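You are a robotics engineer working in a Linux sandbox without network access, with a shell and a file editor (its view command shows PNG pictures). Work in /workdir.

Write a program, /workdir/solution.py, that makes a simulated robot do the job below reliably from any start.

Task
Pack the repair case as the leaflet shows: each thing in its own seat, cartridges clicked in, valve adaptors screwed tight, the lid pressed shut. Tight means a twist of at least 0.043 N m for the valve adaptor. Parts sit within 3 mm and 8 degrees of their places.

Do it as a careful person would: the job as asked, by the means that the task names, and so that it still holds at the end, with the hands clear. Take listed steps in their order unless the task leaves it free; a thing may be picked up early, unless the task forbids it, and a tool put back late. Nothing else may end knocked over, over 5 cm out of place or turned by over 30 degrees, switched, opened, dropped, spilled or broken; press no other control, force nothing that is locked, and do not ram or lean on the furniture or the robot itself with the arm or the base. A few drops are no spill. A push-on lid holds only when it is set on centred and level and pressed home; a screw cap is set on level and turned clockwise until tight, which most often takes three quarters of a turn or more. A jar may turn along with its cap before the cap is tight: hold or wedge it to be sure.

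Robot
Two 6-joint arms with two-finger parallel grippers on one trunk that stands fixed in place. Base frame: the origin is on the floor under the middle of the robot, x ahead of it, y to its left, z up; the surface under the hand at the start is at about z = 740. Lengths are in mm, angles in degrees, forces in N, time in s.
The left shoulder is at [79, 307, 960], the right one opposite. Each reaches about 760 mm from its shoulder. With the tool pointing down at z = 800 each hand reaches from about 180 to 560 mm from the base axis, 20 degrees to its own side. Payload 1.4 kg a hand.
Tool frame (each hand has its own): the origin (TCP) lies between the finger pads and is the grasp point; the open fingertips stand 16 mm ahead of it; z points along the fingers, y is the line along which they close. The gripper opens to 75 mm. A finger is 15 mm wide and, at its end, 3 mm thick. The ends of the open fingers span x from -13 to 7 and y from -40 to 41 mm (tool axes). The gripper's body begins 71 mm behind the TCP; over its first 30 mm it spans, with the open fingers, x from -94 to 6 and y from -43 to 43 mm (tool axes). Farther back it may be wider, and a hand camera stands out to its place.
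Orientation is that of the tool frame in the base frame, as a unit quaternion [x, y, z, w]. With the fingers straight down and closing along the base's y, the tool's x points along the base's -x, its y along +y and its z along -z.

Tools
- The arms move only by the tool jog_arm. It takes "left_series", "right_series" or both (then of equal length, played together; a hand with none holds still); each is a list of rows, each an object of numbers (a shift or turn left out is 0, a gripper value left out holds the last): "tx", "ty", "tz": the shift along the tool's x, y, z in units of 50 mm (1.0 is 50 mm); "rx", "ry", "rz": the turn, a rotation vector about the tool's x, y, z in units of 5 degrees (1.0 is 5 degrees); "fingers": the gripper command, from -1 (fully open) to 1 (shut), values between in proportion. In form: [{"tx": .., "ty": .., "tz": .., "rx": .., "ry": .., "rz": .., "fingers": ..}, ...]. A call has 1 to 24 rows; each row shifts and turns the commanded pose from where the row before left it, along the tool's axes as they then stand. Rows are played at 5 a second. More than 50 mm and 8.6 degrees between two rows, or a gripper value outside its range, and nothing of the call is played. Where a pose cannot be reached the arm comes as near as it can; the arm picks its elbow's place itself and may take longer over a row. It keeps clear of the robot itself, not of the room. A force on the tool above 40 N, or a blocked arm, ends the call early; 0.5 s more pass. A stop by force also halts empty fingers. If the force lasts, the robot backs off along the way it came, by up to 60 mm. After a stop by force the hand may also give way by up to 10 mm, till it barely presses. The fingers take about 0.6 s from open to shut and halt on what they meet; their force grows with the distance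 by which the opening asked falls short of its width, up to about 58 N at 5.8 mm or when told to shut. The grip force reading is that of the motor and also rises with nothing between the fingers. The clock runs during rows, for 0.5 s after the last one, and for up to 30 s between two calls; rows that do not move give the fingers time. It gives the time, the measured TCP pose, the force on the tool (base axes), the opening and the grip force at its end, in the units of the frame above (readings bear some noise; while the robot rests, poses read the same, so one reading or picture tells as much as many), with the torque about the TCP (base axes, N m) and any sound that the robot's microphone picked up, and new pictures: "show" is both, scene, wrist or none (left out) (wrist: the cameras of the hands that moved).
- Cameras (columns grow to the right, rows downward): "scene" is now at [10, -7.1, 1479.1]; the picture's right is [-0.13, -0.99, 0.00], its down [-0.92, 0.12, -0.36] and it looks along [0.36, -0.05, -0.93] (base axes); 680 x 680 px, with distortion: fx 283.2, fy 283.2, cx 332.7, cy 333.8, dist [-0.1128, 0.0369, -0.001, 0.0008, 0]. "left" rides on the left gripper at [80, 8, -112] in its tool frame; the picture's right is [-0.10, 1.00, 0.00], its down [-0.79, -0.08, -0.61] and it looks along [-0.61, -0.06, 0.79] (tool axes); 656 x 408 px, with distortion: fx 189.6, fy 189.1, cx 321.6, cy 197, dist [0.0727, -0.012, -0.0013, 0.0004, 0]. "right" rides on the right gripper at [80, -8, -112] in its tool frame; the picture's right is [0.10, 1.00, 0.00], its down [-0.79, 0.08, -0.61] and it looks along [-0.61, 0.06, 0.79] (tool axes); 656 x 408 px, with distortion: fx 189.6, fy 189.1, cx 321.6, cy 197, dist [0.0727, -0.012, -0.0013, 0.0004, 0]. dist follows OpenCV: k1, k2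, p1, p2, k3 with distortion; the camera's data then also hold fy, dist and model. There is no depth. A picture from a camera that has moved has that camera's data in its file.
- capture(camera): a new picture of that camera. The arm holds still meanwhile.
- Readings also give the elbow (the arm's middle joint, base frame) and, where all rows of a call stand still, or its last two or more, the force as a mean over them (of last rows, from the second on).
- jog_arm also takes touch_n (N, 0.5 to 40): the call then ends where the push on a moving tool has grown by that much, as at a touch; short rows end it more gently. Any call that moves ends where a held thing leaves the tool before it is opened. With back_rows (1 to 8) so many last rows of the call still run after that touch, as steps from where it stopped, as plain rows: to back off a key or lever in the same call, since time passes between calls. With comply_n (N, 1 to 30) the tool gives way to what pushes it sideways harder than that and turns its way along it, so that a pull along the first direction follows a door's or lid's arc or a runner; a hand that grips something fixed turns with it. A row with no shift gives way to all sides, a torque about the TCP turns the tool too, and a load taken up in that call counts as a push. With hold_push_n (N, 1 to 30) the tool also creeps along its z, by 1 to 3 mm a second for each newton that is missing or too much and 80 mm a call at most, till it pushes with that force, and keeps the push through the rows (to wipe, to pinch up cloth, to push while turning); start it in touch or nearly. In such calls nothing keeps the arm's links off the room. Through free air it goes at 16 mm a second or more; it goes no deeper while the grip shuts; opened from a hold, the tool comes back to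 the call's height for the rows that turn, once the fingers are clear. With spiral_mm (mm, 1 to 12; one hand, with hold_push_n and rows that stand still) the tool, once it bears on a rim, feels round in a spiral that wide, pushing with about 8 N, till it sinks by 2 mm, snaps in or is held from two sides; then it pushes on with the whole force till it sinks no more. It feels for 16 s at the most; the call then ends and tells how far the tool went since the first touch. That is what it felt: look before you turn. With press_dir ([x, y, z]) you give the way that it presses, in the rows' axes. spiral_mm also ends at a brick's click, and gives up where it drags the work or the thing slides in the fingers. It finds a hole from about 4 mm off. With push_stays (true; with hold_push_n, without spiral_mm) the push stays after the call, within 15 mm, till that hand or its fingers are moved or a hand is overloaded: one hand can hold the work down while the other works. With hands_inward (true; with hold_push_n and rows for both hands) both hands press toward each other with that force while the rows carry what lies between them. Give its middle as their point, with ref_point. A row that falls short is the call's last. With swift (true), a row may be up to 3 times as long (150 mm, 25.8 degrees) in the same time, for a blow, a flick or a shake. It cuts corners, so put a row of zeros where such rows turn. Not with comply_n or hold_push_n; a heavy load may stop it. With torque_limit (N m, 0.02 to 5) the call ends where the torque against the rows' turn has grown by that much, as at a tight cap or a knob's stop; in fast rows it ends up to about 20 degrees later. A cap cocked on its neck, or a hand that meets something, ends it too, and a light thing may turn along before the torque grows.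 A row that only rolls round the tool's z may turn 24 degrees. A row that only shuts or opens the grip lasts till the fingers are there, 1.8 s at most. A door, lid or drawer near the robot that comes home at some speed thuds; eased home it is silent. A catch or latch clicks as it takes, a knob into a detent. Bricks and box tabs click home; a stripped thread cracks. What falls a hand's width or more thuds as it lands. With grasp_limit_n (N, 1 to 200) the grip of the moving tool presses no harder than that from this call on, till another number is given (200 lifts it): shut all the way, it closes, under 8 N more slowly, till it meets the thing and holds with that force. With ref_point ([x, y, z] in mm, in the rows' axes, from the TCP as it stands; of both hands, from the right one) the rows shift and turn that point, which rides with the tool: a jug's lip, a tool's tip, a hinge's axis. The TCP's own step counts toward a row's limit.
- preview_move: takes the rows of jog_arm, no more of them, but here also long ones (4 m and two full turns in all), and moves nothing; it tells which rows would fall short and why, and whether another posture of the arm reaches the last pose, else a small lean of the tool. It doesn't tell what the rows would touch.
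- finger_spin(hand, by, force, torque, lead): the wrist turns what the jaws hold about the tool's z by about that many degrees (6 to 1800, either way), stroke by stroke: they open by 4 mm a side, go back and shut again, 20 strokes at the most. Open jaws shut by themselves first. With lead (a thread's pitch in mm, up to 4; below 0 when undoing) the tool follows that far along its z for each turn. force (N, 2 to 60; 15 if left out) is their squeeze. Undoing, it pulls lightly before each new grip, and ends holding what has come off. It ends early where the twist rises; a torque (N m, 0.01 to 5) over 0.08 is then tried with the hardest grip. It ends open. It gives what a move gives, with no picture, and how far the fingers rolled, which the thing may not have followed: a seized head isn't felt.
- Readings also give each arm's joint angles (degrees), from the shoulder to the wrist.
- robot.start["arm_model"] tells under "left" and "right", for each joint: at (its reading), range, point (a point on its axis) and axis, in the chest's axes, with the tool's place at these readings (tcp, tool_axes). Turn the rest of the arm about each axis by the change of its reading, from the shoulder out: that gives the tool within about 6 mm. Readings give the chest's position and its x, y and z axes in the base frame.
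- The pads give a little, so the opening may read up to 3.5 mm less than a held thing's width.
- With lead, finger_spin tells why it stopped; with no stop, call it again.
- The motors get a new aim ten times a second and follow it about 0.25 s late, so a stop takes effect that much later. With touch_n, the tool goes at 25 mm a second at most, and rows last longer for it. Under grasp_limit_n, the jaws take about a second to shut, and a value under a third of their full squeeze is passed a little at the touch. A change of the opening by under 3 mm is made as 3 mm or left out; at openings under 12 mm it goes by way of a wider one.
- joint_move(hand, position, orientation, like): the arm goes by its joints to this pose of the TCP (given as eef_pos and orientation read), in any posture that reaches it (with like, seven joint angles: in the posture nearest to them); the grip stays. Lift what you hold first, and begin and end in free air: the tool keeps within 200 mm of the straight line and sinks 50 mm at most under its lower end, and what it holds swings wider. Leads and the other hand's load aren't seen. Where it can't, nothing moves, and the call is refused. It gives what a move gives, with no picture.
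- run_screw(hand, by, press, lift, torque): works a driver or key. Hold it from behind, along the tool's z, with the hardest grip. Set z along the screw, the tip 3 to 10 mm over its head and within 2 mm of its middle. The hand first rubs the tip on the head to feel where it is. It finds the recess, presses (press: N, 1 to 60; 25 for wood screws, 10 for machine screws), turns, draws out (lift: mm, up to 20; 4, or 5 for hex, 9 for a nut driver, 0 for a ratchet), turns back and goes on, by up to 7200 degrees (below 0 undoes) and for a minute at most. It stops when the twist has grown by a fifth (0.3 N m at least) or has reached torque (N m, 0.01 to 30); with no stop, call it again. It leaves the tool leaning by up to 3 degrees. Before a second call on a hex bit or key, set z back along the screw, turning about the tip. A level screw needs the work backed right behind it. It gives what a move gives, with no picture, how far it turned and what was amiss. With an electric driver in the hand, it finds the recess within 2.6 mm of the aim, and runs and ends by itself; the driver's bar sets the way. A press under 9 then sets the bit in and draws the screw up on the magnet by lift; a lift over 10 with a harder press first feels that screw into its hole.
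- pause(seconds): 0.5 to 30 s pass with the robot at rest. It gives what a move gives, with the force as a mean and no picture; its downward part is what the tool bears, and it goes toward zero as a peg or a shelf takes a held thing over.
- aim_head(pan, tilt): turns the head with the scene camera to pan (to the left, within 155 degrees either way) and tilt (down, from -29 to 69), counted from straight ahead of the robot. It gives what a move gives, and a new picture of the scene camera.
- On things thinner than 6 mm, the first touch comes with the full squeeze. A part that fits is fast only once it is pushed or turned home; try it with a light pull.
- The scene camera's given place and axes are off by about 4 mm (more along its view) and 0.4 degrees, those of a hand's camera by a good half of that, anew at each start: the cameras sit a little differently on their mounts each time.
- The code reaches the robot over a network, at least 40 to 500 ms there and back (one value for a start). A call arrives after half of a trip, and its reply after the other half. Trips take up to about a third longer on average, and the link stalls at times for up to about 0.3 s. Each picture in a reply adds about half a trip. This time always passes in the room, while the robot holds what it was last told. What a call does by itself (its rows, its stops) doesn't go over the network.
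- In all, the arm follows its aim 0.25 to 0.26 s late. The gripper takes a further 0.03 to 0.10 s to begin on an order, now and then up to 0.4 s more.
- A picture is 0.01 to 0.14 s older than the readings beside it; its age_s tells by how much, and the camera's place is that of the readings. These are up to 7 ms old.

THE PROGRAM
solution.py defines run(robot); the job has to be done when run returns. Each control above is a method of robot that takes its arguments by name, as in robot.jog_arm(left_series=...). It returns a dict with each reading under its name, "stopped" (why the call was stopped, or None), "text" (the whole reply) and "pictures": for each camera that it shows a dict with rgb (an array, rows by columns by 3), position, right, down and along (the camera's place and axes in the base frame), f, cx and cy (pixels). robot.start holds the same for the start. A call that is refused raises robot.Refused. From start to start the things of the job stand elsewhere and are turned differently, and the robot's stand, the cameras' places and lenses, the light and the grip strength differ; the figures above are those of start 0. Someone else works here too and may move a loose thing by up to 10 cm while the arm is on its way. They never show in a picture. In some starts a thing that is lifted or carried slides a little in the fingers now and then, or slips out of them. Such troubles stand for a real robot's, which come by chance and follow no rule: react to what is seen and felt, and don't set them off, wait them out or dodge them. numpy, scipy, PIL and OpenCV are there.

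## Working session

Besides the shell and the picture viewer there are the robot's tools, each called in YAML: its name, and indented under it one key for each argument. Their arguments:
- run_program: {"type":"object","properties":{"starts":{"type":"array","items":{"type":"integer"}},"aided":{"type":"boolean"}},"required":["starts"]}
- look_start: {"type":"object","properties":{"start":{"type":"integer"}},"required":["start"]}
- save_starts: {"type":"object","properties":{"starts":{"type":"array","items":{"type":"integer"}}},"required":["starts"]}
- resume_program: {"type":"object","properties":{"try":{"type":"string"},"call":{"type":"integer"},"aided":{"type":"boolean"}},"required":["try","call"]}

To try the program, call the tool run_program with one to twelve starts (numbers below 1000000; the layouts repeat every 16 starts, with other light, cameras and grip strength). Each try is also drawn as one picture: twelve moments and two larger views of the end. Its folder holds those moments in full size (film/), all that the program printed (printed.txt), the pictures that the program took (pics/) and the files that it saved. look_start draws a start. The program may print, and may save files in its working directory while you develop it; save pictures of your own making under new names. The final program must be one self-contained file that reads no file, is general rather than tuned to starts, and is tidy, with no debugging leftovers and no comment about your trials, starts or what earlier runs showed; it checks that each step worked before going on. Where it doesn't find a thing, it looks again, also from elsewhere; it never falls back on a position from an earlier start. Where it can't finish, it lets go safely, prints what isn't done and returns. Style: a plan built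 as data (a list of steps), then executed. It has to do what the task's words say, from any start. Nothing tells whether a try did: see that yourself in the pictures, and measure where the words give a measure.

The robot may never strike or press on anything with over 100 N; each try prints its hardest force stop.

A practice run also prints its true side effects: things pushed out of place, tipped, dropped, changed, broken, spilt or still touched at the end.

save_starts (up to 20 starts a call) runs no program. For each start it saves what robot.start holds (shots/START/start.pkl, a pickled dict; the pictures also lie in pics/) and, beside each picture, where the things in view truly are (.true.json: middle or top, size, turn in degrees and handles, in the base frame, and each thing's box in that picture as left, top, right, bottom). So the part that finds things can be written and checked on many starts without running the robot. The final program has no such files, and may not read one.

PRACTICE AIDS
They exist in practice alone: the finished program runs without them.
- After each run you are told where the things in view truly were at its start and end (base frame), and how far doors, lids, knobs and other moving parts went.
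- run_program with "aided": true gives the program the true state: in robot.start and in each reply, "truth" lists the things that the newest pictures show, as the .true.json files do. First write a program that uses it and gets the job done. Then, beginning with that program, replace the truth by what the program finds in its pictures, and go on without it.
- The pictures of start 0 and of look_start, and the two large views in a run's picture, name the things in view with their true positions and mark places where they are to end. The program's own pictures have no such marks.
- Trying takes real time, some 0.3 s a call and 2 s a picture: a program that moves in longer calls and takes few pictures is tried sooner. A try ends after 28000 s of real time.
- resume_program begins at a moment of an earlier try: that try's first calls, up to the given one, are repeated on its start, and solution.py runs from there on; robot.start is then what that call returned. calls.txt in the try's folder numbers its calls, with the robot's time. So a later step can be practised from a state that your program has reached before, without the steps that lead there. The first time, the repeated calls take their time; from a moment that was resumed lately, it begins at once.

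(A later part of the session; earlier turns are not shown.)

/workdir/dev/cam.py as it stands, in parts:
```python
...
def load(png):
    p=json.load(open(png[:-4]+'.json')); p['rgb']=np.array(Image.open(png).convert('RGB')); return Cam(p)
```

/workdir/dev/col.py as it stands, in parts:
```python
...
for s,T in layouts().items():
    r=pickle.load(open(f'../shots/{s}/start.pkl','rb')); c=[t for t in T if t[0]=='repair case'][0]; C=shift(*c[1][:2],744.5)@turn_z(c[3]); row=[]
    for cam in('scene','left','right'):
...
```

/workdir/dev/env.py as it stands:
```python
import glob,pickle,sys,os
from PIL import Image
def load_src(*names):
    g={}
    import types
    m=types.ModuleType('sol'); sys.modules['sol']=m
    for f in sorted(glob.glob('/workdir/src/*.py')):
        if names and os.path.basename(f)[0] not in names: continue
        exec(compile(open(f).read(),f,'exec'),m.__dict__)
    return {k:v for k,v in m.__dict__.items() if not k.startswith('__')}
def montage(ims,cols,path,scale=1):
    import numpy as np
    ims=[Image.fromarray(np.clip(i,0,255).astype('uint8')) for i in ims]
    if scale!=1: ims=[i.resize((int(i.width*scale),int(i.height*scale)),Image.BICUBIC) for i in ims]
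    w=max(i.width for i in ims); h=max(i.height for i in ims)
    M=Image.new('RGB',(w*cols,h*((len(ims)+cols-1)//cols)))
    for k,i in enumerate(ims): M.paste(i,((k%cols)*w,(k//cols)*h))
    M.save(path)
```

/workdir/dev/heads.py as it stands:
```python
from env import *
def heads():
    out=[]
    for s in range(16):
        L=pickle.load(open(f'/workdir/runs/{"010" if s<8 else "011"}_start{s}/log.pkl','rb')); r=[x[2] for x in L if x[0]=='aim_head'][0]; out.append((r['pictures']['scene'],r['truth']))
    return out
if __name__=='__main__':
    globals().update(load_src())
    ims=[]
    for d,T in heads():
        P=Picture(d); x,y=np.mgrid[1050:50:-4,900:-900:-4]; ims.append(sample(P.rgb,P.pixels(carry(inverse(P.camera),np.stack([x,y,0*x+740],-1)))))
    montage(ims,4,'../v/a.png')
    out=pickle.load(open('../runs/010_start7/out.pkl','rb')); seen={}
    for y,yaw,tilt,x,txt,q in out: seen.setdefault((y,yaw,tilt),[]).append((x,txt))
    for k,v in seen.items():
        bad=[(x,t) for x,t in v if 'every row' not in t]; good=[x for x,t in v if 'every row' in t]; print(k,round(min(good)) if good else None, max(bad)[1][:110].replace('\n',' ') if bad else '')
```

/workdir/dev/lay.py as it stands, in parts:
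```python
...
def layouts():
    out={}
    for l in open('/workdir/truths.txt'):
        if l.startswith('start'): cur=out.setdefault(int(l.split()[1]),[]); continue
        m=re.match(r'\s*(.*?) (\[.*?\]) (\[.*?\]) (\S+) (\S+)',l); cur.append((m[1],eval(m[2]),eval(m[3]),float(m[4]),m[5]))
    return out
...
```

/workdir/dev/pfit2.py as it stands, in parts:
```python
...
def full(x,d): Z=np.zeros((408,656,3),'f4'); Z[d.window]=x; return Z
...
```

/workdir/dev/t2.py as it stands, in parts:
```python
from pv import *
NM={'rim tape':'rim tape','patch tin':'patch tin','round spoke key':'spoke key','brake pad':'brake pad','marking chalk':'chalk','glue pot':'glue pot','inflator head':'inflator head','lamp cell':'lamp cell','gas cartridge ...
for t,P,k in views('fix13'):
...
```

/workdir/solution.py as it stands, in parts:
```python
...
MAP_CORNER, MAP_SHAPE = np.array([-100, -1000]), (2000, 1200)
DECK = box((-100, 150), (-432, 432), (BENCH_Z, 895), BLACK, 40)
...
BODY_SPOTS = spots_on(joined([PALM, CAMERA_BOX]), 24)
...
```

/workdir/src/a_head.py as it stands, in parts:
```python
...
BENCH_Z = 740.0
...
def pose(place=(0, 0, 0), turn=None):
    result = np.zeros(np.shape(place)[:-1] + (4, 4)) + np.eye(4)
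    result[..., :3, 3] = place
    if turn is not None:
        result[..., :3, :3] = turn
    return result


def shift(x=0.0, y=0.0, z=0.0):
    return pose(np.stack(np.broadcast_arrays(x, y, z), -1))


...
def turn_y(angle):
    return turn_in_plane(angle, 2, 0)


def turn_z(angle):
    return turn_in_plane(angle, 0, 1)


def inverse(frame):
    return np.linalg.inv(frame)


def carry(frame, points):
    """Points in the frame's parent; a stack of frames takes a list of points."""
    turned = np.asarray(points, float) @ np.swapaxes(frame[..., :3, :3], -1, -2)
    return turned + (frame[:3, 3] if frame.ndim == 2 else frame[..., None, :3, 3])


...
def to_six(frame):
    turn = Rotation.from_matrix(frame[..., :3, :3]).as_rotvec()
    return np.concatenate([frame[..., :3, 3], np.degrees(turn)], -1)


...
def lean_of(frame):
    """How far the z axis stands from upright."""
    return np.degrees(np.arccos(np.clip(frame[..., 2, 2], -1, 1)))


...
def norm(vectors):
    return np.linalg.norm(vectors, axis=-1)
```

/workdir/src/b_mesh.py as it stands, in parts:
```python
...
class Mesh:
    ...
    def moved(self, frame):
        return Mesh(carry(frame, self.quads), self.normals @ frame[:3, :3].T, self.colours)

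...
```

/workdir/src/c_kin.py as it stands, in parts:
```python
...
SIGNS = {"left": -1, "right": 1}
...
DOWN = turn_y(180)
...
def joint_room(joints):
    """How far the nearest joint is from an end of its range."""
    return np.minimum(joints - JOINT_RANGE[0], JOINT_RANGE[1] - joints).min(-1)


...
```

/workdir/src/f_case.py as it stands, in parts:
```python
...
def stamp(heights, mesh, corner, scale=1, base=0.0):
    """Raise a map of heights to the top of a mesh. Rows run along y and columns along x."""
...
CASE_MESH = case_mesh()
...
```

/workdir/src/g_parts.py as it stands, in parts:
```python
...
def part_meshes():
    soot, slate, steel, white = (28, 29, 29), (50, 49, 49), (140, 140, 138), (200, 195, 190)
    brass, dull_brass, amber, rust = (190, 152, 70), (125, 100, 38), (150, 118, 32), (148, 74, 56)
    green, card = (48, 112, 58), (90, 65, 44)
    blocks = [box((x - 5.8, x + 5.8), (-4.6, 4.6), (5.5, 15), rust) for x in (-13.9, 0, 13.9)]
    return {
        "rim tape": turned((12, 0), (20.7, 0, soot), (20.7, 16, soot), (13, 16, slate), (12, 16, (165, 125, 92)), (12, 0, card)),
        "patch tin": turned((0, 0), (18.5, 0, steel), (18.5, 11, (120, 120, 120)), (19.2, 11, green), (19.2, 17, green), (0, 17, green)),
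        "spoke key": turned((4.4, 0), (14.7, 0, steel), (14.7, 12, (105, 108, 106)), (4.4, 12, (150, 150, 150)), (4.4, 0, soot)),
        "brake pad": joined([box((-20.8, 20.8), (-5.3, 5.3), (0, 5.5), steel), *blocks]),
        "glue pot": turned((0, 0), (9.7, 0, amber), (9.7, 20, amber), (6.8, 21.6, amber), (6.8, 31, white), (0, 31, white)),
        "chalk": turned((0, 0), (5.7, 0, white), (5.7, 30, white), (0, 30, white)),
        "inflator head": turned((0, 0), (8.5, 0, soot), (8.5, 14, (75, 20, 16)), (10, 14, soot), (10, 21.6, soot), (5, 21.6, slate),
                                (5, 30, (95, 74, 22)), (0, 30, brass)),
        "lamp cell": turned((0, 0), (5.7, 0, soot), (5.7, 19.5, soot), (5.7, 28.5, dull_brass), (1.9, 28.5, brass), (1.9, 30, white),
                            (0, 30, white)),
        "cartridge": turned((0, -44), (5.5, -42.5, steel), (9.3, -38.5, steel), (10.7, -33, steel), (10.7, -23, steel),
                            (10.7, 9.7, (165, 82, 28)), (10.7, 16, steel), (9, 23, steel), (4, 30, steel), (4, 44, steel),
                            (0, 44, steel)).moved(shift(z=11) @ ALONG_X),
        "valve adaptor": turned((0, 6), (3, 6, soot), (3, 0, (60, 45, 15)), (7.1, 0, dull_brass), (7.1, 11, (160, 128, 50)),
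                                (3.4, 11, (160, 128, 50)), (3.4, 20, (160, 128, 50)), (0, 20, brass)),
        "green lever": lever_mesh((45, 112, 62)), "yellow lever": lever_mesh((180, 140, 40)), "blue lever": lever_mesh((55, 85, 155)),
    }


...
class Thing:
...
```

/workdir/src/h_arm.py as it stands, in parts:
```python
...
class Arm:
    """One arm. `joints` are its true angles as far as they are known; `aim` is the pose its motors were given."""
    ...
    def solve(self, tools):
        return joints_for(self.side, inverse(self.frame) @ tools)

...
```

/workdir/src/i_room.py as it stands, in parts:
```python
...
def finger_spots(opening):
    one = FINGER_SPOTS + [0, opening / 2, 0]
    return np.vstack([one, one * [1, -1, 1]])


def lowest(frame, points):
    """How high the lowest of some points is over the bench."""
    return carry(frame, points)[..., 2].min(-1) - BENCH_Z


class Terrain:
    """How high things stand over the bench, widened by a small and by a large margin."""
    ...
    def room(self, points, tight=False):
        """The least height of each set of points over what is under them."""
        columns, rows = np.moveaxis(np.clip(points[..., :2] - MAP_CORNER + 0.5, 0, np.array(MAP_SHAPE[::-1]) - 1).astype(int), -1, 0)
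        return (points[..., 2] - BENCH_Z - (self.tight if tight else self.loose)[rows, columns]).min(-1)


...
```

```bash
cd /workdir && cat > src/k_grasp.py <<'E'
# ---------------------------------------------------------------- choosing grasps

PINCH = np.array([-1.0, 0.0, 7.5])
TILT_STEP = 7.5
RELAY_COST = 6.0
HOVER = 42.0


def grasps_of(kind):
    """Tool poses in a thing's frame, in rows of growing tilt, and what each costs."""
    steps = 18 if kind.topples else 7
    side, slide = np.array(list(itertools.product((0, 180) if len(kind.spins) == 1 else (0,), kind.slides))).T[..., None]
    tilt = TILT_STEP * np.arange(-steps, steps + 1)
    grasps = shift(slide, 0, kind.tips + PINCH[2]) @ turn_z(side) @ turn_y(-tilt) @ DOWN @ pose(-PINCH)
    return grasps, np.abs(slide - kind.slides[0]) / 15 + 0 * tilt


def lifted(tools, opening, least):
    """Tool poses raised till the fingertips are at least so high over the bench."""
    return shift(z=np.maximum(least - lowest(tools, finger_spots(opening)[::4]), 0)) @ tools


def rated(arm, tools, opening, terrain):
    """How awkward tool poses are for an arm: infinite where it does not get there or meets something."""
    cost = np.full(tools.shape[:-2], np.inf)
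    fit = (tools[..., 2, 2] < -0.6) & (np.abs(tools[..., 2, 1]) < 0.2)
    slack = np.minimum(*(joint_room(arm.solve(shift(z=z) @ tools[fit])) for z in (0, HOVER)))
    fit[fit], slack = slack > 3.5, slack[slack > 3.5]
    body = terrain.room(carry(tools[fit], BODY_SPOTS))
    snug, wide = (terrain.room(carry(tools[fit], finger_spots(opening + more)), tight=True) for more in (0, 8))
    awkward = lean_of(tools[fit] @ DOWN) / 8 + 16 / slack + 25 / np.maximum(body, 1) + 1.5 * (wide < 0) + 2 * (snug < 0)
    cost[fit] = np.where((body > 4) & (snug > -1.5), awkward, np.inf)
    return cost


def seat_tools(kind, place, grasps):
    """Tool poses that hold a thing in its seat, for each of its spins."""
    spins = turn_z(np.reshape(kind.spins, (-1,) + (1,) * (grasps.ndim - 2)))
    return place @ spins @ shift(z=max(0.0, kind.rim + 1.5 - kind.tips) * (kind.rim < 5)) @ grasps


@dataclass
class Move:
    """Where an arm takes a thing and, unless it goes straight to its seat, where the tool sets it down and how it then rests."""
    cost: float
    arm: Arm
    take: np.ndarray
    leave: np.ndarray = None
    rest: np.ndarray = None


def plan_move(arms, thing, place, terrain, spots, shunned=()):
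    """The next move on the cheapest way of a thing to a place, by way of free spots on the bench if need be."""
    kind = thing.kind
    grasps, grasp_cost = grasps_of(kind)
    spins = turn_z(np.reshape(kind.spins, (-1, 1, 1)))

    def table(arm, rest):
        tools = lifted(rest @ spins @ grasps, kind.width, 2.0)
        cost = rated(arm, tools, kind.width + 12, terrain) + grasp_cost
        for other, tool in shunned:
            apart = to_six(inverse(tool) @ tools.reshape(-1, 4, 4)).reshape(*cost.shape, 6)
            cost += 7 * (other is arm) * (norm(apart[..., :3]) < 30) * (norm(apart[..., 3:]) < 25)
        return cost.min(0), np.take_along_axis(tools, cost.argmin(0)[None, ..., None, None], 0)[0]

    onward = np.array([rated(arm, seat_tools(kind, place, grasps), kind.width + 5, terrain).min(0) for arm in arms])
    if kind.name == "valve adaptor":
        onward[:, lean_of(grasps @ DOWN) > 1] = np.inf
    taking, take_tools = map(np.array, zip(*(table(arm, thing.pose) for arm in arms)))
    direct = onward.copy()
    rests = [shift(*spot, BENCH_Z) @ turn_z(yaw) @ rest for spot in spots for way, rest in enumerate(kind.rests())
             for yaw in range(0, 360 // (2 if len(kind.spins) == 2 else 1), 30 if way or kind.spins != ROUND else 360)]
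    if rests and (taking + direct).min() > RELAY_COST + 4:
        costs, tools = (np.array([[entry[i] for entry in row] for row in rows])
                        for rows in [[[table(arm, rest) for arm in arms] for rest in rests]] for i in (0, 1))
        leans = np.arange(-2, 3) if kind.name == "valve adaptor" else np.arange(-1, 2) if kind.topples else np.arange(1)
        tilts = np.clip(np.arange(costs.shape[-1])[:, None] + leans, 0, costs.shape[-1] - 1)
        detour = np.array([norm(rest[:2, 3] - thing.pose[:2, 3]) + norm(rest[:2, 3] - place[:2, 3]) for rest in rests]) / 400
        leaving = costs[..., tilts] + 0.8 * np.abs(leans) + RELAY_COST + detour[:, None, None, None, None]
        for _ in range(3):
            by_way = leaving + (costs + onward).min((1, 2, 3))[:, None, None, None, None]
            onward = np.minimum(direct, by_way.min((0, 4)))
    best = np.unravel_index((taking + onward).argmin(), taking.shape)
    move = Move(taking[best] + onward[best], arms[best[0]], take_tools[best])
    if onward[best] < direct[best]:
        rest, lean = np.unravel_index(by_way[(slice(None), *best)].argmin(), (len(rests), len(leans)))
        move.leave, move.rest = tools[rest, best[0], best[1], tilts[best[2], lean]], rests[rest]
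    return move if np.isfinite(move.cost) else None


E
cd dev && cat > t3.py <<'E'
from env import *
globals().update(load_src())
from heads import heads
import time
NM={'rim tape':'rim tape','patch tin':'patch tin','round spoke key':'spoke key','brake pad':'brake pad','marking chalk':'chalk','glue pot':'glue pot','inflator head':'inflator head','lamp cell':'lamp cell','gas cartridge':'cartridge','valve adaptor':'valve adaptor','tyre lever':'green lever'}
class R: start=pickle.load(open('../shots/0/start.pkl','rb'))
arms=[Arm(R,s) for s in SIGNS]
fix=np.zeros(MAP_SHAPE,np.uint8); stamp(fix,DECK,MAP_CORNER,base=BENCH_Z)
from lay import layouts
for s,T in layouts().items():
    c=[t for t in T if t[0]=='repair case'][0]; case=shift(*c[1][:2],740)@turn_z(c[3]); th=[]
    for n,p,sz,yaw,tilt in T:
        if n in NM: k=KINDS[NM[n]]; th.append(Thing(k,shift(p[0],p[1],740)@turn_z(yaw+90*('pad' in n))@k.rests()[-1 if 'adaptor' in n else 0]))
    out=[]; t0=time.time(); order=list(KINDS); lv=iter(order[:3])
    for t in th:
        if 'lever' in t.kind.name: t.kind=KINDS[next(lv)]
    if not any('adaptor' in t.kind.name for t in th): th.append(Thing(KINDS['valve adaptor'],shift(330,-420,740)))
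    th.sort(key=lambda t:order.index(t.kind.name)); used={}
    for t in th:
        i=used[t.kind]=used.get(t.kind,-1)+1; place=case@t.kind.seats[i]
        ter=Terrain(fix,[CASE_MESH.moved(case)]+[o.mesh for o in th if o is not t])
        sp=[(x,y) for x in(300,380,460) for y in(-300,-100,0,100,300) if ter.room(np.array([[x+a,y+b,741] for a in(-30,0,30) for b in(-30,0,30)]))>0]
        m=plan_move(arms,t,place,ter,sp); out.append(t.kind.name.split()[-1][:4]+':'+('X(%d,%d)'%tuple(t.pose[:2,3]) if m is None else f"{m.arm.side[0]}{m.cost:.0f}/{lean_of(m.take@DOWN):.0f}"+'*'*(m.leave is not None))); t.pose=place
    print(s,c[1][:2],round(time.time()-t0),' '.join(out))
E
python3 t3.py
```

```text
0 [453.0, -204.0] 2 leve:l9/30 leve:l11/0* leve:l19/30* cart:r2/0 cart:r2/0 key:l9/30 tin:r2/0 tape:l9/30 pad:r2/0 pad:l10/0* adap:r1/0 cell:r2/0 cell:r9/30 head:r1/0 chal:l11/0* pot:r2/0
1 [485.0, -157.0] 2 leve:l11/0* leve:r12/30 leve:X(776,146) cart:r2/0 cart:r2/0 key:l15/45 tin:l11/0* tape:r6/8 pad:r6/15 pad:r19/45 adap:r2/0 cell:l2/0 cell:l3/0 head:r2/0 chal:l8/23 pot:r4/0
2 [435.0, -79.0] 2 leve:l2/0 leve:l9/23 leve:X(784,196) cart:r2/0 cart:r19/30* key:l4/0 tin:l2/0 tape:l2/0 pad:l6/15 pad:l9/23 adap:r22/45* cell:l11/0* head:l9/30 chal:l9/30 pot:l14/45
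3 [434.0, -34.0] 1 leve:l16/15* leve:l6/15 leve:l10/30 cart:r2/0 cart:r2/0 key:l6/15 tin:r9/23 tape:r9/30 pad:l9/23 pad:l4/8 adap:r11/0* cell:l2/0 cell:l2/0 head:l2/0 chal:l4/0 pot:l2/0
4 [612.0, -37.0] 8 leve:X(421,313) leve:X(538,456) leve:l13/0* cart:r18/0* cart:l16/45 key:r14/45 tin:r12/38 tape:l28/30* pad:r18/45 pad:l31/23* adap:X(330,-420) cell:l2/0 cell:l7/23 head:l10/30 chal:l11/38 pot:X(788,327)
5 [490.0, -100.0] 3 leve:r8/23 leve:l17/0* leve:l15/38 cart:r3/0 cart:r2/0 key:l7/23 tin:l2/0 tape:l2/0 pad:l10/30 pad:X(737,235) adap:r28/30* cell:l11/0* head:r10/30 chal:r2/0 pot:r2/0
6 [431.0, 4.0] 1 leve:l2/0 leve:l2/0 leve:l7/15 cart:r7/23 cart:r15/0* key:l2/0 tin:l2/0 tape:l1/0 pad:l6/15 pad:l8/23 adap:X(330,-420) cell:l10/30 cell:l9/30 head:l7/15 chal:l10/30 pot:l9/30
7 [326.0, 82.0] 2 leve:l2/0 leve:l2/0 leve:l3/0 cart:r2/0 cart:r27/37* key:l2/0 tin:l2/0 tape:l1/0 pad:l8/15 pad:l1/0 adap:r1/0 cell:l2/0 cell:l2/0 head:l1/0 chal:X(175,9) pot:l22/37*
8 [436.0, -111.0] 1 leve:l4/8 leve:l5/0 leve:l23/30* cart:r2/0 cart:r2/0 key:r1/0 tin:l2/0 tape:l2/0 pad:r3/0 pad:l7/23 adap:r1/0 cell:l10/0* cell:l10/0* head:r2/0 chal:l9/30 pot:l7/23
9 [462.0, -219.0] 2 leve:l11/30 leve:l11/0* leve:X(697,137) cart:r2/0 cart:r2/0 key:r1/0 tin:r2/0 tape:r5/8 pad:r3/0 pad:X(627,82) adap:r1/0 cell:l11/0* cell:r2/0 head:r3/0 chal:r7/15 pot:r2/0
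10 [353.0, -64.0] 1 leve:l2/0 leve:l2/0 leve:l11/0* cart:r1/0 cart:r14/15* key:l2/0 tin:l1/0 tape:l9/23 pad:X(185,284) pad:l2/0 adap:r1/0 cell:r9/30 cell:l9/30 head:r2/0 chal:l3/0 pot:l2/0
11 [380.0, -153.0] 1 leve:l5/8 leve:l5/8 leve:r2/0 cart:r6/8 cart:r1/0 key:r2/0 tin:l2/0 tape:l2/0 pad:r2/0 pad:l9/15 adap:r1/0 cell:r4/8 cell:l11/0* head:l11/0* chal:l11/38 pot:r2/0
12 [440.0, -100.0] 2 leve:l3/0 leve:l11/0* leve:l8/23 cart:r2/0 cart:r3/0 key:l5/8 tin:r9/23 tape:l7/15 pad:r2/0 pad:r7/23 adap:r1/0 cell:l11/0* cell:l11/0* head:r2/0 chal:r10/30 pot:l9/30
13 [390.0, -100.0] 1 leve:l2/0 leve:l2/0 leve:l4/8 cart:r2/0 cart:r3/0 key:l2/0 tin:l2/0 tape:r2/0 pad:l4/8 pad:l11/38 adap:r1/0 cell:l11/0* cell:r7/23 head:r1/0 chal:l9/30 pot:r2/0
14 [567.0, -117.0] 5 leve:l13/0* leve:X(636,312) leve:X(692,219) cart:r2/0 cart:r2/0 key:l18/0* tin:r8/23 tape:r7/23 pad:r13/38 pad:l22/15* adap:X(330,-420) cell:l2/0 cell:l5/8 head:l10/30 chal:l11/38 pot:l13/38
15 [484.0, -116.0] 2 leve:l11/0* leve:l11/0* leve:l22/38* cart:r2/0 cart:r2/0 key:r2/0 tin:r9/30 tape:r5/8 pad:l12/38 pad:X(619,-26) adap:r2/0 cell:l2/0 cell:l11/38 head:r2/0 chal:l7/23 pot:r7/23
```

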